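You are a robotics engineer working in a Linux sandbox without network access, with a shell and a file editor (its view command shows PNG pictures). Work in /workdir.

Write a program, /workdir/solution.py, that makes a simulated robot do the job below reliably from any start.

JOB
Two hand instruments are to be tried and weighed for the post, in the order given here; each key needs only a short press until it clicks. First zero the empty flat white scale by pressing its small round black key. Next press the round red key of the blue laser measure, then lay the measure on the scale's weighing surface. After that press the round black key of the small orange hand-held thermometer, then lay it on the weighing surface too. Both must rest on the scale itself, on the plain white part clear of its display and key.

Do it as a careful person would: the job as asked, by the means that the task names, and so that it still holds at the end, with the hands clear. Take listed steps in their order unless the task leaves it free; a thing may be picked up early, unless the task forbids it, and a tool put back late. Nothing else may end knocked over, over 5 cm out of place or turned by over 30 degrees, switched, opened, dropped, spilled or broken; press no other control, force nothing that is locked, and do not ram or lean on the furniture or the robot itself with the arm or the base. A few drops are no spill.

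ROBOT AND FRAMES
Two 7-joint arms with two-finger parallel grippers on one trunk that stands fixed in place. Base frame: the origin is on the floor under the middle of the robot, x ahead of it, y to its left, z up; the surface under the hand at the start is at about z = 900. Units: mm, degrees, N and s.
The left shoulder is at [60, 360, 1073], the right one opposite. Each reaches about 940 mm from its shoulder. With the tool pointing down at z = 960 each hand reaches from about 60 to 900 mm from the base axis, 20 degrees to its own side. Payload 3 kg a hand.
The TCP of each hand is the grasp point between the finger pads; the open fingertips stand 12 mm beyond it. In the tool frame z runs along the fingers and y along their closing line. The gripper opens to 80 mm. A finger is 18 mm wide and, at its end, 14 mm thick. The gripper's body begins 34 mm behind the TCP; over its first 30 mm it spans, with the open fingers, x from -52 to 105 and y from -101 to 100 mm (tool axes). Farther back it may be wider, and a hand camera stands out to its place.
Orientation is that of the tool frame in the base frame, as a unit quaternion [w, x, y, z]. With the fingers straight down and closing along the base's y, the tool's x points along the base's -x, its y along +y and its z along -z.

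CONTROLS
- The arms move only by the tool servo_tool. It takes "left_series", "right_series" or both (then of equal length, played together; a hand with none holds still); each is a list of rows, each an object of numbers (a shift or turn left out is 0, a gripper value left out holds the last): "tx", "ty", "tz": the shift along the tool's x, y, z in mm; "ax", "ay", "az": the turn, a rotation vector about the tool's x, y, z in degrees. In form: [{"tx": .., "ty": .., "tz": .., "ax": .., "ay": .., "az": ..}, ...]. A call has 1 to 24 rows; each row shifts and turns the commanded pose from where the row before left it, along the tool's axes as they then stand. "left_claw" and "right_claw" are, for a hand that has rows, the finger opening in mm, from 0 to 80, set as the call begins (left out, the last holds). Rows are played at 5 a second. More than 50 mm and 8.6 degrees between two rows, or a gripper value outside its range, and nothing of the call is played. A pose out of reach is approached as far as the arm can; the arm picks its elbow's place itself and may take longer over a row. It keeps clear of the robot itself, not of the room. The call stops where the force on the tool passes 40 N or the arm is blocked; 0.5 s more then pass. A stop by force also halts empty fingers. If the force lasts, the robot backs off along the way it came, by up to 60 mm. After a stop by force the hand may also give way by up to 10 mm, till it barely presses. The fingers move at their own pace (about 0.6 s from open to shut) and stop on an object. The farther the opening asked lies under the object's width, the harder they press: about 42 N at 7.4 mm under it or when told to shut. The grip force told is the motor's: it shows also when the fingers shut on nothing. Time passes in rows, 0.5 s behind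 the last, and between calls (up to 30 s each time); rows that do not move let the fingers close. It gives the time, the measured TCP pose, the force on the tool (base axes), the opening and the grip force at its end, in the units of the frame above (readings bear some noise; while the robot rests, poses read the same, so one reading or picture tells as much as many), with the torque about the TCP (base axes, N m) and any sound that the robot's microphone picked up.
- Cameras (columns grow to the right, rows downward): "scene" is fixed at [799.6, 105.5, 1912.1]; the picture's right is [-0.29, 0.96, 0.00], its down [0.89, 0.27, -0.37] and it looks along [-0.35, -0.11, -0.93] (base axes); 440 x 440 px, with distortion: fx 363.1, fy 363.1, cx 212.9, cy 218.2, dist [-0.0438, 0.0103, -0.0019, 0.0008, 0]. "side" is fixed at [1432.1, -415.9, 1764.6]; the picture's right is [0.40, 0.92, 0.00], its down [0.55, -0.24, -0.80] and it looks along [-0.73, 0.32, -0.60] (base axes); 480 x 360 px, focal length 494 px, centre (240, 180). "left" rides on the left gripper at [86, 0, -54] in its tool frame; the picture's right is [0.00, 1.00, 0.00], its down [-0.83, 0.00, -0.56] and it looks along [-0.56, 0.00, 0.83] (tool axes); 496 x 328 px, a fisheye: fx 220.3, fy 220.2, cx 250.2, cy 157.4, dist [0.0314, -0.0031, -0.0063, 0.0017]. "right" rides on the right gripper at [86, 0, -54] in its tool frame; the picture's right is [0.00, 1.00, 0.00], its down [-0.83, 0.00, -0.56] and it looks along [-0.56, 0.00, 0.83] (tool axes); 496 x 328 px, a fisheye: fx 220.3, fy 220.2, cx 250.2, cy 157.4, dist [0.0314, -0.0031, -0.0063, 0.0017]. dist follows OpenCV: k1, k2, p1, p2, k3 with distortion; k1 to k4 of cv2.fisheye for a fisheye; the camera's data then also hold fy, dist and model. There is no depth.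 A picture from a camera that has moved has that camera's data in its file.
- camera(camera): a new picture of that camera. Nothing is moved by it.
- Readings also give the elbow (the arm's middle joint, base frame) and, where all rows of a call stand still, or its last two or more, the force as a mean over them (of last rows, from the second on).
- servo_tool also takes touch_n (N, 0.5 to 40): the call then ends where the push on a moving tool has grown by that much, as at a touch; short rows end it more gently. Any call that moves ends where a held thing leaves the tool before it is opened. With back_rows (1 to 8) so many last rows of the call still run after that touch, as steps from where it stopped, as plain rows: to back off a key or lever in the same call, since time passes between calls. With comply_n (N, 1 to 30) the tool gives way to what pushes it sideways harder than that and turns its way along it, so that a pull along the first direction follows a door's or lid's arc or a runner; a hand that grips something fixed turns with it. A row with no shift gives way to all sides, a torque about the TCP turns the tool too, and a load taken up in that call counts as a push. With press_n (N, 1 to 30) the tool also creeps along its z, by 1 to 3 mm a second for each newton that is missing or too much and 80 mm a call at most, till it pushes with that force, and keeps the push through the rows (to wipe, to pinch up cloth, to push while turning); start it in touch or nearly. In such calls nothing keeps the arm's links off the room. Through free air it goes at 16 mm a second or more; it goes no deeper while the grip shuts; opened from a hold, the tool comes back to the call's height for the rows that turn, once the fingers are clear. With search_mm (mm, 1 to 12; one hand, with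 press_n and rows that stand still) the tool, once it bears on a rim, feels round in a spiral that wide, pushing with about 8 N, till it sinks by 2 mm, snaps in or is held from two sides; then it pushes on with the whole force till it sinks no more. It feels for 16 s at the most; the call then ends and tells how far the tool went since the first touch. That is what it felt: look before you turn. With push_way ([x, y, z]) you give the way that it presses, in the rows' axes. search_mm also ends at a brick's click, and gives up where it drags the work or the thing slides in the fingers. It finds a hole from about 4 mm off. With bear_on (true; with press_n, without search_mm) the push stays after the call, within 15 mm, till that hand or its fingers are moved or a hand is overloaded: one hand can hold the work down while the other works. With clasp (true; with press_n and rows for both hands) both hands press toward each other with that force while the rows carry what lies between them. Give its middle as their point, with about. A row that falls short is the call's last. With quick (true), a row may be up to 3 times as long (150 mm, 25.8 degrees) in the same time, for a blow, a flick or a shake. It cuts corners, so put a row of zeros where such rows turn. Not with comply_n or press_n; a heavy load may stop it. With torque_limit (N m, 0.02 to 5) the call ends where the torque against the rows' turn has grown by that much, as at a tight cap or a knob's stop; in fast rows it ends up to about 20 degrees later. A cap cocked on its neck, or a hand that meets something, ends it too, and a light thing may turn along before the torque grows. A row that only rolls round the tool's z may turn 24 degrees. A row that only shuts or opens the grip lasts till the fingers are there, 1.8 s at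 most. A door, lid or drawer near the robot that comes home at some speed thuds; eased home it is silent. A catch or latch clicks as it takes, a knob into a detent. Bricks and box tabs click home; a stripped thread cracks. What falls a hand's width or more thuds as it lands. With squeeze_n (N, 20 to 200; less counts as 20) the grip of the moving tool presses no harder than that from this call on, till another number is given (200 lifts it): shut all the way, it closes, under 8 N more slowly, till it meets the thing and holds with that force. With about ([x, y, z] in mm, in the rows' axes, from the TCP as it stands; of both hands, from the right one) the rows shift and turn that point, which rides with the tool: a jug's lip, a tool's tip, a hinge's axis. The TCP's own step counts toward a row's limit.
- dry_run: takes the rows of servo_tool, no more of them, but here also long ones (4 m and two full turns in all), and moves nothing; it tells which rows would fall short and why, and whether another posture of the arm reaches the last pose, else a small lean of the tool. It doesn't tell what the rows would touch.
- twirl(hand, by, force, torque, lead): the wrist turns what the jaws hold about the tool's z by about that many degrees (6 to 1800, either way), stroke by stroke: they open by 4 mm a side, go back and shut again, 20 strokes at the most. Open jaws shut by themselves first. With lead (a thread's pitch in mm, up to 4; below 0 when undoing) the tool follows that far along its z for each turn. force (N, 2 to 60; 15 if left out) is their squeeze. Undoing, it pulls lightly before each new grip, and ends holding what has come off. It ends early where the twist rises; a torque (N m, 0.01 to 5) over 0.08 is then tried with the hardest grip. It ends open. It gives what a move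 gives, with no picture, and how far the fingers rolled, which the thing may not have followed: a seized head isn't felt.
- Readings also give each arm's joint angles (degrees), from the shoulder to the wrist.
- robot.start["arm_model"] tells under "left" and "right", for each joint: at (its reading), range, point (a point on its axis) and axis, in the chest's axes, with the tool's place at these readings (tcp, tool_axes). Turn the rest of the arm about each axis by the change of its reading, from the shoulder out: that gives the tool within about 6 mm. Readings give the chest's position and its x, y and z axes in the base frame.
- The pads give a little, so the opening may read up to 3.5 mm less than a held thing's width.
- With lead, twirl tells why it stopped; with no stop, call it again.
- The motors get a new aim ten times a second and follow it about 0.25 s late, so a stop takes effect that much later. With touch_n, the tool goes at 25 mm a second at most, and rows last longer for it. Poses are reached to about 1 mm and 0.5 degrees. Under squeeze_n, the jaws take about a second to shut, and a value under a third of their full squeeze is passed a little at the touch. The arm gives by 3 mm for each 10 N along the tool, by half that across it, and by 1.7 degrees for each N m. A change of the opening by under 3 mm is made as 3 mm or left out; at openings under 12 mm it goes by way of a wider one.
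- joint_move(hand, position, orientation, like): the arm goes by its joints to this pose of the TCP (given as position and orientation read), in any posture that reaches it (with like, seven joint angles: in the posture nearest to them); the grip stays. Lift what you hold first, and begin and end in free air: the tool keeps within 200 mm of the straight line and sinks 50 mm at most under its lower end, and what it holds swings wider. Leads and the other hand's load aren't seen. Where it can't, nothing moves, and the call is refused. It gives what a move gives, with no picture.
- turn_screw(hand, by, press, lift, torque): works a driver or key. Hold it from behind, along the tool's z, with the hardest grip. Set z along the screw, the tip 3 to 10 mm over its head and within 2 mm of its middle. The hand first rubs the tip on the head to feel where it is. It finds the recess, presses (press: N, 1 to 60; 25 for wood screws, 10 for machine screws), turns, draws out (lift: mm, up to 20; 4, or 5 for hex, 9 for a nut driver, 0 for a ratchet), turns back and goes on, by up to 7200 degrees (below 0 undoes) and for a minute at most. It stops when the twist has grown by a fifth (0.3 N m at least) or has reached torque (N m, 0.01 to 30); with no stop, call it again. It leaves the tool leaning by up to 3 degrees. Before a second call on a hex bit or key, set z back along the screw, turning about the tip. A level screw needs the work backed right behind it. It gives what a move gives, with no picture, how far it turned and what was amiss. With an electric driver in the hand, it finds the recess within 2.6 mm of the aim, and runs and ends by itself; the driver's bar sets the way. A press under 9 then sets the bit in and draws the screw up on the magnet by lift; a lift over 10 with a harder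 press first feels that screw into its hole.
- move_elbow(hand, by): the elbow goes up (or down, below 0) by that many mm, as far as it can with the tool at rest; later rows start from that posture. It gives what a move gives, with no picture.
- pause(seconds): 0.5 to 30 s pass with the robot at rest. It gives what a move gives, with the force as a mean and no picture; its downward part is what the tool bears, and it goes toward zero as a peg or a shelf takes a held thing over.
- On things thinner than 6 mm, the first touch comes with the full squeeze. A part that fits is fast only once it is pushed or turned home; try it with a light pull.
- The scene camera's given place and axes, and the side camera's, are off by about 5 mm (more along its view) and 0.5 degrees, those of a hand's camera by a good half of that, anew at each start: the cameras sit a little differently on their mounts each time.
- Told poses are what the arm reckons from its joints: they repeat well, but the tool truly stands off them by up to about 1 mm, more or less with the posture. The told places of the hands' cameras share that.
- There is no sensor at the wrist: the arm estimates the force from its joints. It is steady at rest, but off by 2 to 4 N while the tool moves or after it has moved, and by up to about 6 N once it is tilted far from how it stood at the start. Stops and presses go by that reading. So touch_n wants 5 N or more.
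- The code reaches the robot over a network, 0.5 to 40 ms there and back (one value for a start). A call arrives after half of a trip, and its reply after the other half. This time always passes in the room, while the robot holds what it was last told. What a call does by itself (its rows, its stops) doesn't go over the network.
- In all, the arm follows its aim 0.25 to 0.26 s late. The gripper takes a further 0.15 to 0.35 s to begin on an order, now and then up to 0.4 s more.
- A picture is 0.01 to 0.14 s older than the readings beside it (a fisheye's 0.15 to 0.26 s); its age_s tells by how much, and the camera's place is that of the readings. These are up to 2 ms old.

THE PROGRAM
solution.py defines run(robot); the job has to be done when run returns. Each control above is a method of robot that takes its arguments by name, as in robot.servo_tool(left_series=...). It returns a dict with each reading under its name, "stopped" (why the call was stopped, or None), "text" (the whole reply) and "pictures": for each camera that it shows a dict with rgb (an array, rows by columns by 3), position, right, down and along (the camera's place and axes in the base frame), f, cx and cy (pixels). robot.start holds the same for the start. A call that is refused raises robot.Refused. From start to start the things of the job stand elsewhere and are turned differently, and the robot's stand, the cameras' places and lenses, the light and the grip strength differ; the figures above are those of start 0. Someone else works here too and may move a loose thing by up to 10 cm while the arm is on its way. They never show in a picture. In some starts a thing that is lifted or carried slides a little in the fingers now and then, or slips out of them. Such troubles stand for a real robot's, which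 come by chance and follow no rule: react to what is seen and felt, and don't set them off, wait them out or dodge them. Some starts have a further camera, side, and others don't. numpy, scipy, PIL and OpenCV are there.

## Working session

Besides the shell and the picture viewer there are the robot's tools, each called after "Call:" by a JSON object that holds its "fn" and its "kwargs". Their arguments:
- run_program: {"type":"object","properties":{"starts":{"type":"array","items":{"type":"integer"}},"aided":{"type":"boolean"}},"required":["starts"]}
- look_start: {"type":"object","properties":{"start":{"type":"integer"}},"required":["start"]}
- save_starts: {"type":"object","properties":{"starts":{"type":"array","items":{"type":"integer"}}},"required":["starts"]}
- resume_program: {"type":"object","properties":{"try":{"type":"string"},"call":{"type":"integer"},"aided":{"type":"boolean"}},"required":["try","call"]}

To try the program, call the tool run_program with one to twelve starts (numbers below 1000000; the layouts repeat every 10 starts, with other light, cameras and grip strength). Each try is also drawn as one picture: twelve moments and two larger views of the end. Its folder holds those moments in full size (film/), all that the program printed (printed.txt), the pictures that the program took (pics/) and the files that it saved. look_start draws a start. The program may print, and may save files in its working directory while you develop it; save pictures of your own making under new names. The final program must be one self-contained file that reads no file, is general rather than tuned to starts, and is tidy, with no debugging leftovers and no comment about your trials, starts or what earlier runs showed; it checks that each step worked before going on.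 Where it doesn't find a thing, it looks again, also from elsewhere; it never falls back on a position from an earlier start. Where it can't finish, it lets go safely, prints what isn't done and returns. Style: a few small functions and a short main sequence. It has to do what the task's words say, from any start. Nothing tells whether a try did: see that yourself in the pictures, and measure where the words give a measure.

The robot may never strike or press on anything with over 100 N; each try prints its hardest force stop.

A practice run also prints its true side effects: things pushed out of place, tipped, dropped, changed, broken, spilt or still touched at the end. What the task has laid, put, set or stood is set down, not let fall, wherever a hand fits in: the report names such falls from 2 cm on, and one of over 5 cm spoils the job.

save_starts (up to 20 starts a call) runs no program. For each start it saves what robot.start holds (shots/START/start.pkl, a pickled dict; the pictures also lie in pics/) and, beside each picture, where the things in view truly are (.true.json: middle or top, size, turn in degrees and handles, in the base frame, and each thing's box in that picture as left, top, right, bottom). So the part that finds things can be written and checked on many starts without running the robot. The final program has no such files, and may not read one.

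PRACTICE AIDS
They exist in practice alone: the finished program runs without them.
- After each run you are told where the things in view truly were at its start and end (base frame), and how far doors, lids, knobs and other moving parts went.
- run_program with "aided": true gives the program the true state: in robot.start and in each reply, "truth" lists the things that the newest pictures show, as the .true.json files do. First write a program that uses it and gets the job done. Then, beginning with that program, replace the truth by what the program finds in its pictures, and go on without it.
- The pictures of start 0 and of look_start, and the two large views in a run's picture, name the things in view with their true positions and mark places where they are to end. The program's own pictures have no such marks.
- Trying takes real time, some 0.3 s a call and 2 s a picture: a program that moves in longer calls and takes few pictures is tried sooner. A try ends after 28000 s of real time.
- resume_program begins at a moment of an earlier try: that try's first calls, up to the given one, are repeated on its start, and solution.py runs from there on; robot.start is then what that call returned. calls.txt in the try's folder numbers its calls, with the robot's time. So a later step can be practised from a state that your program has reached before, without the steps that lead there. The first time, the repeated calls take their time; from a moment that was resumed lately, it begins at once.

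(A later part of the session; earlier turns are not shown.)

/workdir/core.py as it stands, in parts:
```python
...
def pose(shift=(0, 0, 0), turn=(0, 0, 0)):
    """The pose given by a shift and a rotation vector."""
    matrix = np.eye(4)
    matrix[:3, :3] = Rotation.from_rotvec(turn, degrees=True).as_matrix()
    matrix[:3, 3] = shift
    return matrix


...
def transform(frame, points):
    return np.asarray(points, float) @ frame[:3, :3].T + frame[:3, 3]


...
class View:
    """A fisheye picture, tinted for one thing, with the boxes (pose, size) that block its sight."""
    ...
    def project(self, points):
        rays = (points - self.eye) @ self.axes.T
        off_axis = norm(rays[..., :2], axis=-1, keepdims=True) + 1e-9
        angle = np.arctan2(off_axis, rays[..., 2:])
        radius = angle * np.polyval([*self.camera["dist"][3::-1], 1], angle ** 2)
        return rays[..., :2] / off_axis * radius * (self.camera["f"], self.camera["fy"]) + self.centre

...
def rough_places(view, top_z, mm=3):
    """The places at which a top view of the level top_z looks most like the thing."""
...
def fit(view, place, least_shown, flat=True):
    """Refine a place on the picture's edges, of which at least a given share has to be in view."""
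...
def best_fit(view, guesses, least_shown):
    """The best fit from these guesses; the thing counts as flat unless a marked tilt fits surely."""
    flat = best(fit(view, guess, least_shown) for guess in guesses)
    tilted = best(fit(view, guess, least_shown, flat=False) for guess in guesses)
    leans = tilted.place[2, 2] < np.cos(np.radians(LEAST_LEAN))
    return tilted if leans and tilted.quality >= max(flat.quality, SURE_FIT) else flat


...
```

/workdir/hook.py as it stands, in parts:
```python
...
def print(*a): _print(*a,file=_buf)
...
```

Call:
{"fn": "run_program", "kwargs": {"starts": [3100,3211,3322,3433,3544,3655,3766,3877,3988,4099]}}

```text
start 3100: the program ran to its end; ended at 145 s after 107 calls; force stops 0; side effects: none; picture: runs/017_start3100/film.png
truly, at the start (base frame, mm): grout scale tare button middle [524.0, -105.0, 919.0], slid to -0.0 (shut 0.0, open 2.0); laser measure key middle [556.0, -342.0, 932.0], slid to -0.0 (shut 0.0, open 3.0); laser measure middle [567.0, -336.0, 914.0], turned -61.0 degrees; grout scale pan top [628.0, -50.0, 918.0], turned -90.0 degrees; thermometer key middle [587.0, 372.0, 936.0], slid to -0.0 (shut 0.0, open 3.0); infrared thermometer middle [573.0, 358.0, 916.0], turned 137.0 degrees; first batten screw middle [785.0, 260.0, 956.0], slid to 0.0 (shut 0.0, open 29.0); second batten screw middle [785.0, 180.0, 956.0], slid to 0.0 (shut 0.0, open 29.0); fixing batten middle [785.0, 180.0, 920.0], turned -90.0 degrees; grout scale middle [610.0, -50.0, 909.0], turned -90.0 degrees; moisture meter switch middle [792.0, -397.0, 932.0], slid to 0.0 (shut 0.0, open 12.0); old cabinet rail middle [900.0, 180.0, 919.0], turned -90.0 degrees; marked side panel middle [835.0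, -115.0, 909.0], turned -90.0 degrees; pinned back panel middle [815.0, 470.0, 916.0], turned -90.0 degrees; moisture meter middle [827.0, -401.0, 913.0], turned -96.0 degrees; pipe detector switch middle [785.0, -488.0, 938.0], slid to 0.0 (shut 0.0, open 12.0)
truly, at the end (base frame, mm): grout scale tare button middle [524.0, -105.0, 919.0], slid to -0.0 (shut 0.0, open 2.0); laser measure key middle [668.0, -63.0, 950.0], slid to -0.0 (shut 0.0, open 3.0); laser measure middle [668.0, -51.0, 932.0], turned 0.0 degrees; grout scale pan top [628.0, -50.0, 918.0], turned -90.0 degrees; thermometer key middle [588.0, -31.0, 954.0], slid to -0.0 (shut 0.0, open 3.0); infrared thermometer middle [588.0, -51.0, 934.0], turned -179.0 degrees; first batten screw middle [785.0, 260.0, 956.0], slid to 0.0 (shut 0.0, open 29.0); second batten screw middle [785.0, 180.0, 956.0], slid to 0.0 (shut 0.0, open 29.0); moisture meter switch middle [792.0, -397.0, 932.0], slid to 0.0 (shut 0.0, open 12.0); fixing batten middle [785.0, 180.0, 920.0], turned -90.0 degrees; grout scale middle [610.0, -50.0, 909.0], turned -90.0 degrees; third batten screw middle [785.0, 100.0, 956.0], slid to 0.0 (shut 0.0, open 29.0); pipe detector switch middle [785.0, -488.0, 938.0], slid to 0.0 (shut 0.0, open 12.0); moisture meter middle [827.0, -401.0, 913.0], turned -96.0 degrees; pinned back panel middle [815.0, 470.0, 916.0], turned -90.0 degrees; pipe detector middle [830.0, -485.0, 916.0], turned -87.0 degrees
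truly, parts that move: grout scale tare button slides from 0 (shut) to 2 (open) mm: -0 at the start, -0 to -0 on the way, -0 at the end; laser measure key slides from 0 (shut) to 3 (open) mm: -0 at the start, -0 to -0 on the way, -0 at the end; thermometer key slides from 0 (shut) to 3 (open) mm: -0 at the start, -0 to -0 on the way, -0 at the end; first batten screw slides from 0 (shut) to 29 (open) mm: 0 at the start, 0 to 0 on the way, 0 at the end; second batten screw slides from 0 (shut) to 29 (open) mm: 0 at the start, 0 to 0 on the way, 0 at the end; moisture meter switch slides from 0 (shut) to 12 (open) mm: 0 at the start, 0 to 0 on the way, 0 at the end; pipe detector switch slides from 0 (shut) to 12 (open) mm: 0 at the start, 0 to 0 on the way, 0 at the end; fitting bench right drawer slides from 0 (shut) to 310 (open) mm: 0 at the start, 0 to 0 on the way, 0 at the end
The thermometer has slipped from the fingers.
The thermometer is not in its slot yet.
Done: the scale is zeroed, and both instruments are tried and rest on it.

start 3211: the program ran to its end; ended at 114 s after 88 calls; force stops 0; side effects: none; picture: runs/017_start3211/film.png
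truly, at the start (base frame, mm): grout scale tare button middle [574.0, -55.0, 919.0], slid to -0.0 (shut 0.0, open 2.0); laser measure key middle [603.0, -260.0, 932.0], slid to -0.0 (shut 0.0, open 3.0); laser measure middle [592.0, -255.0, 914.0], turned 64.0 degrees; grout scale pan top [678.0, 0.0, 918.0], turned -90.0 degrees; thermometer key middle [626.0, 370.0, 936.0], slid to -0.0 (shut 0.0, open 3.0); infrared thermometer middle [643.0, 359.0, 916.0], turned -122.0 degrees; grout scale middle [660.0, 0.0, 909.0], turned -90.0 degrees; second batten screw middle [835.0, 230.0, 956.0], slid to 0.0 (shut 0.0, open 29.0); first batten screw middle [835.0, 310.0, 956.0], slid to 0.0 (shut 0.0, open 29.0); fixing batten middle [835.0, 230.0, 920.0], turned -90.0 degrees; moisture meter switch middle [842.0, -347.0, 932.0], slid to 0.0 (shut 0.0, open 12.0)
truly, at the end (base frame, mm): grout scale tare button middle [574.0, -55.0, 919.0], slid to -0.0 (shut 0.0, open 2.0); laser measure key middle [641.0, 11.0, 950.0], slid to -0.0 (shut 0.0, open 3.0); laser measure middle [641.0, -1.0, 932.0], turned 180.0 degrees; grout scale pan top [678.0, 0.0, 918.0], turned -90.0 degrees; thermometer key middle [721.0, 18.0, 954.0], slid to -0.0 (shut 0.0, open 3.0); infrared thermometer middle [721.0, -2.0, 934.0], turned 180.0 degrees; moisture meter switch middle [842.0, -347.0, 932.0], slid to 0.0 (shut 0.0, open 12.0); third batten screw middle [835.0, 150.0, 956.0], slid to 0.0 (shut 0.0, open 29.0); fixing batten middle [835.0, 230.0, 920.0], turned -90.0 degrees; pipe detector switch middle [835.0, -438.0, 938.0], slid to 0.0 (shut 0.0, open 12.0); moisture meter middle [877.0, -351.0, 913.0], turned -96.0 degrees; grout scale middle [660.0, 0.0, 909.0], turned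 -90.0 degrees
truly, parts that move: grout scale tare button slides from 0 (shut) to 2 (open) mm: -0 at the start, -0 to -0 on the way, -0 at the end; laser measure key slides from 0 (shut) to 3 (open) mm: -0 at the start, -0 to -0 on the way, -0 at the end; thermometer key slides from 0 (shut) to 3 (open) mm: -0 at the start, -0 to -0 on the way, -0 at the end; second batten screw slides from 0 (shut) to 29 (open) mm: 0 at the start, 0 to 0 on the way, 0 at the end; first batten screw slides from 0 (shut) to 29 (open) mm: 0 at the start, 0 to 0 on the way, 0 at the end; moisture meter switch slides from 0 (shut) to 12 (open) mm: 0 at the start, 0 to 0 on the way, 0 at the end; pipe detector switch slides from 0 (shut) to 12 (open) mm: 0 at the start, 0 to 0 on the way, 0 at the end; fitting bench right drawer slides from 0 (shut) to 310 (open) mm: 0 at the start, 0 to 0 on the way, 0 at the end
Done: the scale is zeroed, and both instruments are tried and rest on it.

start 3322: the program ran to its end; ended at 113 s after 86 calls; force stops 0; side effects: none; picture: runs/017_start3322/film.png
truly, at the start (base frame, mm): grout scale tare button middle [624.0, -55.0, 919.0], slid to -0.0 (shut 0.0, open 2.0); laser measure key middle [679.0, -144.0, 932.0], slid to -0.0 (shut 0.0, open 3.0); laser measure middle [668.0, -140.0, 914.0], turned 73.0 degrees; grout scale pan top [728.0, 0.0, 918.0], turned -90.0 degrees; thermometer key middle [645.0, 221.0, 936.0], slid to -0.0 (shut 0.0, open 3.0); infrared thermometer middle [660.0, 208.0, 916.0], turned -131.0 degrees; grout scale middle [710.0, 0.0, 909.0], turned -90.0 degrees; first batten screw middle [885.0, 310.0, 956.0], slid to 0.0 (shut 0.0, open 29.0); second batten screw middle [885.0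, 230.0, 956.0], slid to 0.0 (shut 0.0, open 29.0); third batten screw middle [885.0, 150.0, 956.0], slid to 0.0 (shut 0.0, open 29.0); fixing batten middle [885.0, 230.0, 920.0], turned -90.0 degrees
truly, at the end (base frame, mm): grout scale tare button middle [624.0, -55.0, 919.0], slid to -0.0 (shut 0.0, open 2.0); laser measure key middle [768.0, 9.0, 950.0], slid to -0.0 (shut 0.0, open 3.0); laser measure middle [768.0, -3.0, 932.0], turned 180.0 degrees; grout scale pan top [728.0, 0.0, 918.0], turned -90.0 degrees; thermometer key middle [689.0, 22.0, 954.0], slid to -0.0 (shut 0.0, open 3.0); infrared thermometer middle [689.0, 2.0, 934.0], turned 180.0 degrees; first batten screw middle [885.0, 310.0, 956.0], slid to 0.0 (shut 0.0, open 29.0); second batten screw middle [885.0, 230.0, 956.0], slid to 0.0 (shut 0.0, open 29.0); moisture meter switch middle [892.0, -347.0, 932.0], slid to 0.0 (shut 0.0, open 12.0); third batten screw middle [885.0, 150.0, 956.0], slid to 0.0 (shut 0.0, open 29.0); fixing batten middle [885.0, 230.0, 920.0], turned -90.0 degrees
truly, parts that move: grout scale tare button slides from 0 (shut) to 2 (open) mm: -0 at the start, -0 to -0 on the way, -0 at the end; laser measure key slides from 0 (shut) to 3 (open) mm: -0 at the start, -0 to -0 on the way, -0 at the end; thermometer key slides from 0 (shut) to 3 (open) mm: -0 at the start, -0 to -0 on the way, -0 at the end; first batten screw slides from 0 (shut) to 29 (open) mm: 0 at the start, 0 to 0 on the way, 0 at the end; second batten screw slides from 0 (shut) to 29 (open) mm: 0 at the start, 0 to 0 on the way, 0 at the end; third batten screw slides from 0 (shut) to 29 (open) mm: 0 at the start, 0 to 0 on the way, 0 at the end; moisture meter switch slides from 0 (shut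) to 12 (open) mm: 0 at the start, 0 to 0 on the way, 0 at the end; fitting bench right drawer slides from 0 (shut) to 310 (open) mm: 0 at the start, 0 to 0 on the way, 0 at the end
Done: the scale is zeroed, and both instruments are tried and rest on it.

start 3433: the program ran to its end; ended at 111 s after 85 calls; force stops 0; side effects: none; picture: runs/017_start3433/film.png
truly, at the start (base frame, mm): grout scale tare button middle [524.0, -55.0, 919.0], slid to -0.0 (shut 0.0, open 2.0); laser measure key middle [572.0, -142.0, 932.0], slid to -0.0 (shut 0.0, open 3.0); laser measure middle [584.0, -145.0, 914.0], turned -105.0 degrees; grout scale pan top [628.0, 0.0, 918.0], turned -90.0 degrees; thermometer key middle [564.0, 235.0, 936.0], slid to -0.0 (shut 0.0, open 3.0); infrared thermometer middle [574.0, 218.0, 916.0], turned -150.0 degrees; first batten screw middle [785.0, 310.0, 956.0], slid to 0.0 (shut 0.0, open 29.0); second batten screw middle [785.0, 230.0, 956.0], slid to 0.0 (shut 0.0, open 29.0); grout scale middle [610.0, 0.0, 909.0], turned -90.0 degrees; third batten screw middle [785.0, 150.0, 956.0], slid to 0.0 (shut 0.0, open 29.0); fixing batten middle [785.0, 230.0, 920.0], turned -90.0 degrees; moisture meter switch middle [792.0, -347.0, 932.0], slid to 0.0 (shut 0.0, open 12.0); pinned back panel middle [815.0, 520.0, 916.0], turned -90.0 degrees; old cabinet rail middle [900.0, 230.0, 919.0], turned -90.0 degrees; marked side panel middle [835.0, -65.0, 909.0], turned -90.0 degrees; moisture meter middle [827.0, -351.0, 913.0], turned -96.0 degrees
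truly, at the end (base frame, mm): grout scale tare button middle [524.0, -55.0, 919.0], slid to -0.0 (shut 0.0, open 2.0); laser measure key middle [669.0, -12.0, 950.0], slid to -0.0 (shut 0.0, open 3.0); laser measure middle [669.0, 0.0, 932.0], turned 0.0 degrees; grout scale pan top [628.0, 0.0, 918.0], turned -90.0 degrees; thermometer key middle [587.0, 20.0, 954.0], slid to -0.0 (shut 0.0, open 3.0); infrared thermometer middle [587.0, 0.0, 934.0], turned -180.0 degrees; first batten screw middle [785.0, 310.0, 956.0], slid to 0.0 (shut 0.0, open 29.0); second batten screw middle [785.0, 230.0, 956.0], slid to 0.0 (shut 0.0, open 29.0); moisture meter switch middle [792.0, -347.0, 932.0], slid to 0.0 (shut 0.0, open 12.0); third batten screw middle [785.0, 150.0, 956.0], slid to 0.0 (shut 0.0, open 29.0); fixing batten middle [785.0, 230.0, 920.0], turned -90.0 degrees; pipe detector switch middle [785.0, -438.0, 938.0], slid to 0.0 (shut 0.0, open 12.0); moisture meter middle [827.0, -351.0, 913.0], turned -96.0 degrees; pipe detector middle [830.0, -435.0, 916.0], turned -87.0 degrees; grout scale middle [610.0, 0.0, 909.0], turned -90.0 degrees
truly, parts that move: grout scale tare button slides from 0 (shut) to 2 (open) mm: -0 at the start, -0 to -0 on the way, -0 at the end; laser measure key slides from 0 (shut) to 3 (open) mm: -0 at the start, -0 to -0 on the way, -0 at the end; thermometer key slides from 0 (shut) to 3 (open) mm: -0 at the start, -0 to -0 on the way, -0 at the end; first batten screw slides from 0 (shut) to 29 (open) mm: 0 at the start, 0 to 0 on the way, 0 at the end; second batten screw slides from 0 (shut) to 29 (open) mm: 0 at the start, 0 to 0 on the way, 0 at the end; third batten screw slides from 0 (shut) to 29 (open) mm: 0 at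 the start, 0 to 0 on the way, 0 at the end; moisture meter switch slides from 0 (shut) to 12 (open) mm: 0 at the start, 0 to 0 on the way, 0 at the end; pipe detector switch slides from 0 (shut) to 12 (open) mm: 0 at the start, 0 to 0 on the way, 0 at the end
Done: the scale is zeroed, and both instruments are tried and rest on it.

start 3544: the program ran to its end; ended at 115 s after 87 calls; force stops 0; side effects: none; picture: runs/017_start3544/film.png
truly, at the start (base frame, mm): grout scale tare button middle [624.0, -55.0, 919.0], slid to -0.0 (shut 0.0, open 2.0); laser measure key middle [787.0, -231.0, 932.0], slid to -0.0 (shut 0.0, open 3.0); laser measure middle [788.0, -219.0, 914.0], turned -7.0 degrees; grout scale pan top [728.0, 0.0, 918.0], turned -90.0 degrees; thermometer key middle [670.0, 421.0, 936.0], slid to -0.0 (shut 0.0, open 3.0); infrared thermometer middle [666.0, 402.0, 916.0], turned 168.0 degrees; grout scale middle [710.0, 0.0, 909.0], turned -90.0 degrees; moisture meter switch middle [892.0, -347.0, 932.0], slid to 0.0 (shut 0.0, open 12.0); pipe detector switch middle [885.0, -438.0, 938.0], slid to 0.0 (shut 0.0, open 12.0); moisture meter middle [927.0, -351.0, 913.0], turned -96.0 degrees
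truly, at the end (base frame, mm): grout scale tare button middle [624.0, -55.0, 919.0], slid to -0.0 (shut 0.0, open 2.0); laser measure key middle [691.0, -8.0, 950.0], slid to -0.0 (shut 0.0, open 3.0); laser measure middle [691.0, 4.0, 932.0], turned 0.0 degrees; grout scale pan top [728.0, 0.0, 918.0], turned -90.0 degrees; thermometer key middle [768.0, 18.0, 954.0], slid to -0.0 (shut 0.0, open 3.0); infrared thermometer middle [768.0, -2.0, 934.0], turned -180.0 degrees; first batten screw middle [885.0, 310.0, 956.0], slid to 0.0 (shut 0.0, open 29.0); second batten screw middle [885.0, 230.0, 956.0], slid to 0.0 (shut 0.0, open 29.0); moisture meter switch middle [892.0, -347.0, 932.0], slid to 0.0 (shut 0.0, open 12.0); third batten screw middle [885.0, 150.0, 956.0], slid to 0.0 (shut 0.0, open 29.0); fixing batten middle [885.0, 230.0, 920.0], turned -90.0 degrees
truly, parts that move: grout scale tare button slides from 0 (shut) to 2 (open) mm: -0 at the start, -0 to -0 on the way, -0 at the end; laser measure key slides from 0 (shut) to 3 (open) mm: -0 at the start, -0 to -0 on the way, -0 at the end; thermometer key slides from 0 (shut) to 3 (open) mm: -0 at the start, -0 to -0 on the way, -0 at the end; moisture meter switch slides from 0 (shut) to 12 (open) mm: 0 at the start, 0 to 0 on the way, 0 at the end; pipe detector switch slides from 0 (shut) to 12 (open) mm: 0 at the start, 0 to 0 on the way, 0 at the end; first batten screw slides from 0 (shut) to 29 (open) mm: 0 at the start, 0 to 0 on the way, 0 at the end; second batten screw slides from 0 (shut) to 29 (open) mm: 0 at the start, 0 to 0 on the way, 0 at the end; third batten screw slides from 0 (shut) to 29 (open) mm: 0 at the start, 0 to 0 on the way, 0 at the end
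Done: the scale is zeroed, and both instruments are tried and rest on it.

start 3655: the program ran to its end; ended at 112 s after 63 calls; force stops 0; side effects: none; picture: runs/017_start3655/film.png
truly, at the start (base frame, mm): grout scale tare button middle [574.0, -55.0, 919.0], slid to -0.0 (shut 0.0, open 2.0); laser measure key middle [606.0, -274.0, 932.0], slid to -0.0 (shut 0.0, open 3.0); laser measure middle [602.0, -262.0, 914.0], turned 17.0 degrees; grout scale pan top [678.0, 0.0, 918.0], turned -90.0 degrees; thermometer key middle [626.0, 348.0, 936.0], slid to -0.0 (shut 0.0, open 3.0); infrared thermometer middle [623.0, 328.0, 916.0], turned 170.0 degrees; grout scale middle [660.0, 0.0, 909.0], turned -90.0 degrees; second batten screw middle [835.0, 230.0, 956.0], slid to 0.0 (shut 0.0, open 29.0); first batten screw middle [835.0, 310.0, 956.0], slid to 0.0 (shut 0.0, open 29.0); third batten screw middle [835.0, 150.0, 956.0], slid to 0.0 (shut 0.0, open 29.0); fixing batten middle [835.0, 230.0, 920.0], turned -90.0 degrees; moisture meter switch middle [842.0, -347.0, 932.0], slid to 0.0 (shut 0.0, open 12.0); marked side panel middle [885.0, -65.0, 909.0], turned -90.0 degrees; moisture meter middle [877.0, -351.0, 913.0], turned -96.0 degrees; pipe detector switch middle [835.0, -438.0, 938.0], slid to 0.0 (shut 0.0, open 12.0)
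truly, at the end (base frame, mm): grout scale tare button middle [574.0, -55.0, 919.0], slid to -0.0 (shut 0.0, open 2.0); laser measure key middle [718.0, -13.0, 950.0], slid to -0.0 (shut 0.0, open 3.0); laser measure middle [718.0, -1.0, 932.0], turned 0.0 degrees; grout scale pan top [678.0, 0.0, 918.0], turned -90.0 degrees; thermometer key middle [626.0, 348.0, 936.0], slid to -0.0 (shut 0.0, open 3.0); infrared thermometer middle [623.0, 328.0, 916.0], turned 170.0 degrees; first batten screw middle [835.0, 310.0, 956.0], slid to 0.0 (shut 0.0, open 29.0); second batten screw middle [835.0, 230.0, 956.0], slid to 0.0 (shut 0.0, open 29.0); moisture meter switch middle [842.0, -347.0, 932.0], slid to 0.0 (shut 0.0, open 12.0); third batten screw middle [835.0, 150.0, 956.0], slid to 0.0 (shut 0.0, open 29.0); fixing batten middle [835.0, 230.0, 920.0], turned -90.0 degrees; pipe detector switch middle [835.0, -438.0, 938.0], slid to 0.0 (shut 0.0, open 12.0); moisture meter middle [877.0, -351.0, 913.0], turned -96.0 degrees; grout scale middle [660.0, 0.0, 909.0], turned -90.0 degrees
truly, parts that move: grout scale tare button slides from 0 (shut) to 2 (open) mm: -0 at the start, -0 to -0 on the way, -0 at the end; laser measure key slides from 0 (shut) to 3 (open) mm: -0 at the start, -0 to -0 on the way, -0 at the end; thermometer key slides from 0 (shut) to 3 (open) mm: -0 at the start, -0 to -0 on the way, -0 at the end; second batten screw slides from 0 (shut) to 29 (open) mm: 0 at the start, 0 to 0 on the way, 0 at the end; first batten screw slides from 0 (shut) to 29 (open) mm: 0 at the start, 0 to 0 on the way, 0 at the end; third batten screw slides from 0 (shut) to 29 (open) mm: 0 at the start, 0 to 0 on the way, 0 at the end; moisture meter switch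 slides from 0 (shut) to 12 (open) mm: 0 at the start, 0 to 0 on the way, 0 at the end; pipe detector switch slides from 0 (shut) to 12 (open) mm: 0 at the start, 0 to 0 on the way, 0 at the end
Stopped, since the thermometer is nowhere to be seen. Not done: press_key (thermometer), lay (thermometer), confirm (laser measure), confirm (thermometer).

start 3766: the program ran to its end; ended at 141 s after 113 calls; force stops 0; side effects: none; picture: runs/017_start3766/film.png
truly, at the start (base frame, mm): grout scale tare button middle [574.0, -5.0, 919.0], slid to -0.0 (shut 0.0, open 2.0); laser measure key middle [748.0, -274.0, 932.0], slid to -0.0 (shut 0.0, open 3.0); laser measure middle [736.0, -272.0, 914.0], turned 82.0 degrees; grout scale pan top [678.0, 50.0, 918.0], turned -90.0 degrees; thermometer key middle [739.0, 262.0, 936.0], slid to -0.0 (shut 0.0, open 3.0); infrared thermometer middle [723.0, 250.0, 916.0], turned 128.0 degrees; first batten screw middle [835.0, 360.0, 956.0], slid to 0.0 (shut 0.0, open 29.0); fixing batten middle [835.0, 280.0, 920.0], turned -90.0 degrees; grout scale middle [660.0, 50.0, 909.0], turned -90.0 degrees; moisture meter switch middle [842.0, -297.0, 932.0], slid to 0.0 (shut 0.0, open 12.0); old cabinet rail middle [950.0, 280.0, 919.0], turned -90.0 degrees; pipe detector switch middle [835.0, -387.0, 938.0], slid to 0.0 (shut 0.0, open 12.0)
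truly, at the end (base frame, mm): grout scale tare button middle [574.0, -5.0, 919.0], slid to -0.0 (shut 0.0, open 2.0); laser measure key middle [639.0, 63.0, 950.0], slid to -0.0 (shut 0.0, open 3.0); laser measure middle [639.0, 51.0, 932.0], turned -180.0 degrees; grout scale pan top [678.0, 50.0, 918.0], turned -90.0 degrees; thermometer key middle [717.0, 70.0, 954.0], slid to -0.0 (shut 0.0, open 3.0); infrared thermometer middle [718.0, 50.0, 934.0], turned -179.0 degrees; second batten screw middle [835.0, 280.0, 956.0], slid to 0.0 (shut 0.0, open 29.0); first batten screw middle [835.0, 360.0, 956.0], slid to 0.0 (shut 0.0, open 29.0); third batten screw middle [835.0, 200.0, 956.0], slid to 0.0 (shut 0.0, open 29.0); moisture meter switch middle [842.0, -297.0, 932.0], slid to 0.0 (shut 0.0, open 12.0); pipe detector switch middle [835.0, -387.0, 938.0], slid to 0.0 (shut 0.0, open 12.0); fixing batten middle [835.0, 280.0, 920.0], turned -90.0 degrees; grout scale middle [660.0, 50.0, 909.0], turned -90.0 degrees; moisture meter middle [877.0, -301.0, 913.0], turned -96.0 degrees; pipe detector middle [880.0, -385.0, 916.0], turned -87.0 degrees
truly, parts that move: grout scale tare button slides from 0 (shut) to 2 (open) mm: -0 at the start, -0 to -0 on the way, -0 at the end; laser measure key slides from 0 (shut) to 3 (open) mm: -0 at the start, -0 to -0 on the way, -0 at the end; thermometer key slides from 0 (shut) to 3 (open) mm: -0 at the start, -0 to -0 on the way, -0 at the end; first batten screw slides from 0 (shut) to 29 (open) mm: 0 at the start, 0 to 0 on the way, 0 at the end; moisture meter switch slides from 0 (shut) to 12 (open) mm: 0 at the start, 0 to 0 on the way, 0 at the end; pipe detector switch slides from 0 (shut) to 12 (open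) mm: 0 at the start, 0 to 0 on the way, 0 at the end; second batten screw slides from 0 (shut) to 29 (open) mm: 0 at the start, 0 to 0 on the way, 0 at the end; fitting bench right drawer slides from 0 (shut) to 310 (open) mm: 0 at the start, 0 to 0 on the way, 0 at the end
The thermometer is not in its slot yet.
Done: the scale is zeroed, and both instruments are tried and rest on it.

start 3877: the program ran to its end; ended at 117 s after 87 calls; force stops 0; side effects: none; picture: runs/017_start3877/film.png
truly, at the start (base frame, mm): grout scale tare button middle [624.0, -5.0, 919.0], slid to -0.0 (shut 0.0, open 2.0); laser measure key middle [656.0, -140.0, 932.0], slid to -0.0 (shut 0.0, open 3.0); laser measure middle [645.0, -143.0, 914.0], turned 106.0 degrees; grout scale pan top [728.0, 50.0, 918.0], turned -90.0 degrees; thermometer key middle [786.0, 318.0, 936.0], slid to -0.0 (shut 0.0, open 3.0); infrared thermometer middle [775.0, 302.0, 916.0], turned 146.0 degrees; grout scale middle [710.0, 50.0, 909.0], turned -90.0 degrees; moisture meter switch middle [892.0, -297.0, 932.0], slid to 0.0 (shut 0.0, open 12.0); second batten screw middle [885.0, 280.0, 956.0], slid to 0.0 (shut 0.0, open 29.0); pipe detector switch middle [885.0, -388.0, 938.0], slid to 0.0 (shut 0.0, open 12.0); first batten screw middle [885.0, 360.0, 956.0], slid to 0.0 (shut 0.0, open 29.0); moisture meter middle [927.0, -301.0, 913.0], turned -96.0 degrees
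truly, at the end (base frame, mm): grout scale tare button middle [624.0, -5.0, 919.0], slid to -0.0 (shut 0.0, open 2.0); laser measure key middle [689.0, 60.0, 950.0], slid to -0.0 (shut 0.0, open 3.0); laser measure middle [689.0, 48.0, 932.0], turned -180.0 degrees; grout scale pan top [728.0, 50.0, 918.0], turned -90.0 degrees; thermometer key middle [769.0, 70.0, 954.0], slid to -0.0 (shut 0.0, open 3.0); infrared thermometer middle [769.0, 50.0, 934.0], turned -180.0 degrees; second batten screw middle [885.0, 280.0, 956.0], slid to 0.0 (shut 0.0, open 29.0); first batten screw middle [885.0, 360.0, 956.0], slid to 0.0 (shut 0.0, open 29.0); grout scale middle [710.0, 50.0, 909.0], turned -90.0 degrees; third batten screw middle [885.0, 200.0, 956.0], slid to 0.0 (shut 0.0, open 29.0); pipe detector switch middle [885.0, -388.0, 938.0], slid to 0.0 (shut 0.0, open 12.0); moisture meter switch middle [892.0, -297.0, 932.0], slid to 0.0 (shut 0.0, open 12.0); fixing batten middle [885.0, 280.0, 920.0], turned -90.0 degrees
truly, parts that move: grout scale tare button slides from 0 (shut) to 2 (open) mm: -0 at the start, -0 to -0 on the way, -0 at the end; laser measure key slides from 0 (shut) to 3 (open) mm: -0 at the start, -0 to -0 on the way, -0 at the end; thermometer key slides from 0 (shut) to 3 (open) mm: -0 at the start, -0 to -0 on the way, -0 at the end; moisture meter switch slides from 0 (shut) to 12 (open) mm: 0 at the start, 0 to 0 on the way, 0 at the end; second batten screw slides from 0 (shut) to 29 (open) mm: 0 at the start, 0 to 0 on the way, 0 at the end; pipe detector switch slides from 0 (shut) to 12 (open) mm: 0 at the start, 0 to 0 on the way, 0 at the end; first batten screw slides from 0 (shut) to 29 (open) mm: 0 at the start, 0 to 0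 on the way, 0 at the end; fitting bench right drawer slides from 0 (shut) to 310 (open) mm: 0 at the start, 0 to 0 on the way, 0 at the end
Done: the scale is zeroed, and both instruments are tried and rest on it.

start 3988: the program ran to its end; ended at 109 s after 83 calls; force stops 0; side effects: none; picture: runs/017_start3988/film.png
truly, at the start (base frame, mm): grout scale tare button middle [624.0, -5.0, 919.0], slid to -0.0 (shut 0.0, open 2.0); laser measure key middle [629.0, -224.0, 932.0], slid to -0.0 (shut 0.0, open 3.0); laser measure middle [632.0, -212.0, 914.0], turned -14.0 degrees; grout scale pan top [728.0, 50.0, 918.0], turned -90.0 degrees; thermometer key middle [718.0, 213.0, 936.0], slid to -0.0 (shut 0.0, open 3.0); infrared thermometer middle [704.0, 228.0, 916.0], turned 43.0 degrees; grout scale middle [710.0, 50.0, 909.0], turned -90.0 degrees; second batten screw middle [885.0, 280.0, 956.0], slid to 0.0 (shut 0.0, open 29.0); third batten screw middle [885.0, 200.0, 956.0], slid to 0.0 (shut 0.0, open 29.0); first batten screw middle [885.0, 360.0, 956.0], slid to 0.0 (shut 0.0, open 29.0); fixing batten middle [885.0, 280.0, 920.0], turned -90.0 degrees
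truly, at the end (base frame, mm): grout scale tare button middle [624.0, -5.0, 919.0], slid to -0.0 (shut 0.0, open 2.0); laser measure key middle [692.0, 38.0, 950.0], slid to -0.0 (shut 0.0, open 3.0); laser measure middle [692.0, 50.0, 932.0], turned 0.0 degrees; grout scale pan top [728.0, 50.0, 918.0], turned -90.0 degrees; thermometer key middle [770.0, 28.0, 954.0], slid to -0.0 (shut 0.0, open 3.0); infrared thermometer middle [770.0, 48.0, 934.0], turned -1.0 degrees; second batten screw middle [885.0, 280.0, 956.0], slid to 0.0 (shut 0.0, open 29.0); first batten screw middle [885.0, 360.0, 956.0], slid to 0.0 (shut 0.0, open 29.0); grout scale middle [710.0, 50.0, 909.0], turned -90.0 degrees; third batten screw middle [885.0, 200.0, 956.0], slid to 0.0 (shut 0.0, open 29.0); pipe detector switch middle [885.0, -388.0, 938.0], slid to 0.0 (shut 0.0, open 12.0); moisture meter switch middle [892.0, -297.0, 932.0], slid to 0.0 (shut 0.0, open 12.0); fixing batten middle [885.0, 280.0, 920.0], turned -90.0 degrees
truly, parts that move: grout scale tare button slides from 0 (shut) to 2 (open) mm: -0 at the start, -0 to -0 on the way, -0 at the end; laser measure key slides from 0 (shut) to 3 (open) mm: -0 at the start, -0 to -0 on the way, -0 at the end; thermometer key slides from 0 (shut) to 3 (open) mm: -0 at the start, -0 to -0 on the way, -0 at the end; second batten screw slides from 0 (shut) to 29 (open) mm: 0 at the start, 0 to 0 on the way, 0 at the end; third batten screw slides from 0 (shut) to 29 (open) mm: 0 at the start, 0 to 0 on the way, 0 at the end; first batten screw slides from 0 (shut) to 29 (open) mm: 0 at the start, 0 to 0 on the way, 0 at the end; pipe detector switch slides from 0 (shut) to 12 (open) mm: 0 at the start, 0 to 0 on the way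, 0 at the end; moisture meter switch slides from 0 (shut) to 12 (open) mm: 0 at the start, 0 to 0 on the way, 0 at the end
Done: the scale is zeroed, and both instruments are tried and rest on it.

start 4099: the program ran to its end; ended at 139 s after 104 calls; force stops 0; side effects: none; picture: runs/017_start4099/film.png
truly, at the start (base frame, mm): grout scale tare button middle [524.0, -105.0, 919.0], slid to -0.0 (shut 0.0, open 2.0); laser measure key middle [620.0, -327.0, 932.0], slid to -0.0 (shut 0.0, open 3.0); laser measure middle [622.0, -339.0, 914.0], turned -171.0 degrees; grout scale pan top [628.0, -50.0, 918.0], turned -90.0 degrees; thermometer key middle [584.0, 327.0, 936.0], slid to -0.0 (shut 0.0, open 3.0); infrared thermometer middle [596.0, 343.0, 916.0], turned -38.0 degrees; second batten screw middle [785.0, 180.0, 956.0], slid to 0.0 (shut 0.0, open 29.0); first batten screw middle [785.0, 260.0, 956.0], slid to 0.0 (shut 0.0, open 29.0); third batten screw middle [785.0, 100.0, 956.0], slid to 0.0 (shut 0.0, open 29.0); fixing batten middle [785.0, 180.0, 920.0], turned -90.0 degrees; grout scale middle [610.0, -50.0, 909.0], turned -90.0 degrees; moisture meter switch middle [792.0, -397.0, 932.0], slid to 0.0 (shut 0.0, open 12.0); moisture meter middle [827.0, -401.0, 913.0], turned -96.0 degrees; old cabinet rail middle [900.0, 180.0, 919.0], turned -90.0 degrees; pipe detector switch middle [785.0, -488.0, 938.0], slid to 0.0 (shut 0.0, open 12.0); marked side panel middle [835.0, -115.0, 909.0], turned -90.0 degrees
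truly, at the end (base frame, mm): grout scale tare button middle [524.0, -105.0, 919.0], slid to -0.0 (shut 0.0, open 2.0); laser measure key middle [668.0, -40.0, 950.0], slid to -0.0 (shut 0.0, open 3.0); laser measure middle [668.0, -52.0, 932.0], turned 180.0 degrees; grout scale pan top [628.0, -50.0, 918.0], turned -90.0 degrees; thermometer key middle [587.0, -68.0, 954.0], slid to -0.0 (shut 0.0, open 3.0); infrared thermometer middle [587.0, -48.0, 934.0], turned 0.0 degrees; first batten screw middle [785.0, 260.0, 956.0], slid to 0.0 (shut 0.0, open 29.0); second batten screw middle [785.0, 180.0, 956.0], slid to 0.0 (shut 0.0, open 29.0); moisture meter switch middle [792.0, -397.0, 932.0], slid to 0.0 (shut 0.0, open 12.0); fixing batten middle [785.0, 180.0, 920.0], turned -90.0 degrees; grout scale middle [610.0, -50.0, 909.0], turned -90.0 degrees; third batten screw middle [785.0, 100.0, 956.0], slid to 0.0 (shut 0.0, open 29.0); moisture meter middle [827.0, -401.0, 913.0], turned -96.0 degrees; pinned back panel middle [815.0, 470.0, 916.0], turned -90.0 degrees; pipe detector middle [830.0, -485.0, 916.0], turned -87.0 degrees
truly, parts that move: grout scale tare button slides from 0 (shut) to 2 (open) mm: -0 at the start, -0 to -0 on the way, -0 at the end; laser measure key slides from 0 (shut) to 3 (open) mm: -0 at the start, -0 to -0 on the way, -0 at the end; thermometer key slides from 0 (shut) to 3 (open) mm: -0 at the start, -0 to -0 on the way, -0 at the end; second batten screw slides from 0 (shut) to 29 (open) mm: 0 at the start, 0 to 0 on the way, 0 at the end; first batten screw slides from 0 (shut) to 29 (open) mm: 0 at the start, 0 to 0 on the way, 0 at the end; third batten screw slides from 0 (shut) to 29 (open) mm: 0 at the start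, 0 to 0 on the way, 0 at the end; moisture meter switch slides from 0 (shut) to 12 (open) mm: 0 at the start, 0 to 0 on the way, 0 at the end; pipe detector switch slides from 0 (shut) to 12 (open) mm: 0 at the start, 0 to 0 on the way, 0 at the end
The laser measure has slipped from the fingers.
The laser measure is not in its slot yet.
Done: the scale is zeroed, and both instruments are tried and rest on it.
```

```bash
cd /workdir && cmp core.py solution.py; ls runs/017_start3655/pics | grep png | tail -8 | tr '\n' ' '; cat > chk.py <<'E'
import glob,cv2,json,numpy as np,core as c
np.set_printoptions(precision=0,suppress=True)
F=sorted(glob.glob('runs/017_start3655/pics/*_left.png'))[-4:]
rows=[]
for f in F:
    bgr=cv2.imread(f); p=json.load(open(f[:-3]+'json')); p['rgb']=bgr[...,::-1]; p['position']=np.array(p['position'])
    v=c.View(c.THERMOMETER,p,0,[]); G=c.pose((623,328,933),(0,0,170))
    s=c.fit(v,G,.55); R=c.rough_places(v,933); b=c.best_fit(v,R,.55)
    u=v.project(G[:3,3]).astype(int)
    print(f[-12:],p['position'],'from truth %.2f'%s.quality,'rough',[r[:2,3] for r in R[::2]],'best %.2f'%b.quality,b.place[:3,3],'rgb',p['rgb'][tuple(v.project(c.transform(G,(0,-45,0))).astype(int)[::-1])])
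    x0,y0=max(u[0]-45,0),max(u[1]-45,0)
    crop=cv2.resize(bgr[y0:y0+90,x0:x0+90],(270,270),interpolation=cv2.INTER_CUBIC)
    t=cv2.resize((v.image[y0:y0+90,x0:x0+90]*3).clip(0,255).astype(np.uint8),(270,270),interpolation=cv2.INTER_CUBIC)
    rows.append(np.vstack([crop,cv2.cvtColor(t,cv2.COLOR_GRAY2BGR)]))
cv2.imwrite('v/chk.png',np.hstack(rows))
E
python chk.py
```

```text
055_left.png 056_right.png 060_left.png 061_right.png 065_left.png 066_right.png 073_left.png 074_right.png 055_left.png [ 473.  299. 1273.] from truth 0.24 rough [array([786., 284.]), array([786., 263.]), array([786., 326.]), array([957., 275.])] best 0.48 [783. 264. 935.] rgb [255 255 152]
060_left.png [ 384.  258. 1313.] from truth 0.00 rough [array([961., 283.]), array([961., 325.]), array([490.,  -2.]), array([490.,  43.])] best 0.52 [490.  -2. 931.] rgb [255 254 149]
065_left.png [ 472.  478. 1273.] from truth 0.08 rough [array([872., 171.]), array([896., 135.]), array([962., 339.]), array([884., 303.])] best 0.49 [875. 303. 936.] rgb [255 255 157]
073_left.png [ 613.  298. 1273.] from truth 0.25 rough [array([905., 287.]), array([962., 326.]), array([1196.,  107.]), array([959., 284.])] best 0.38 [910. 287. 930.] rgb [255 252 158]
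```

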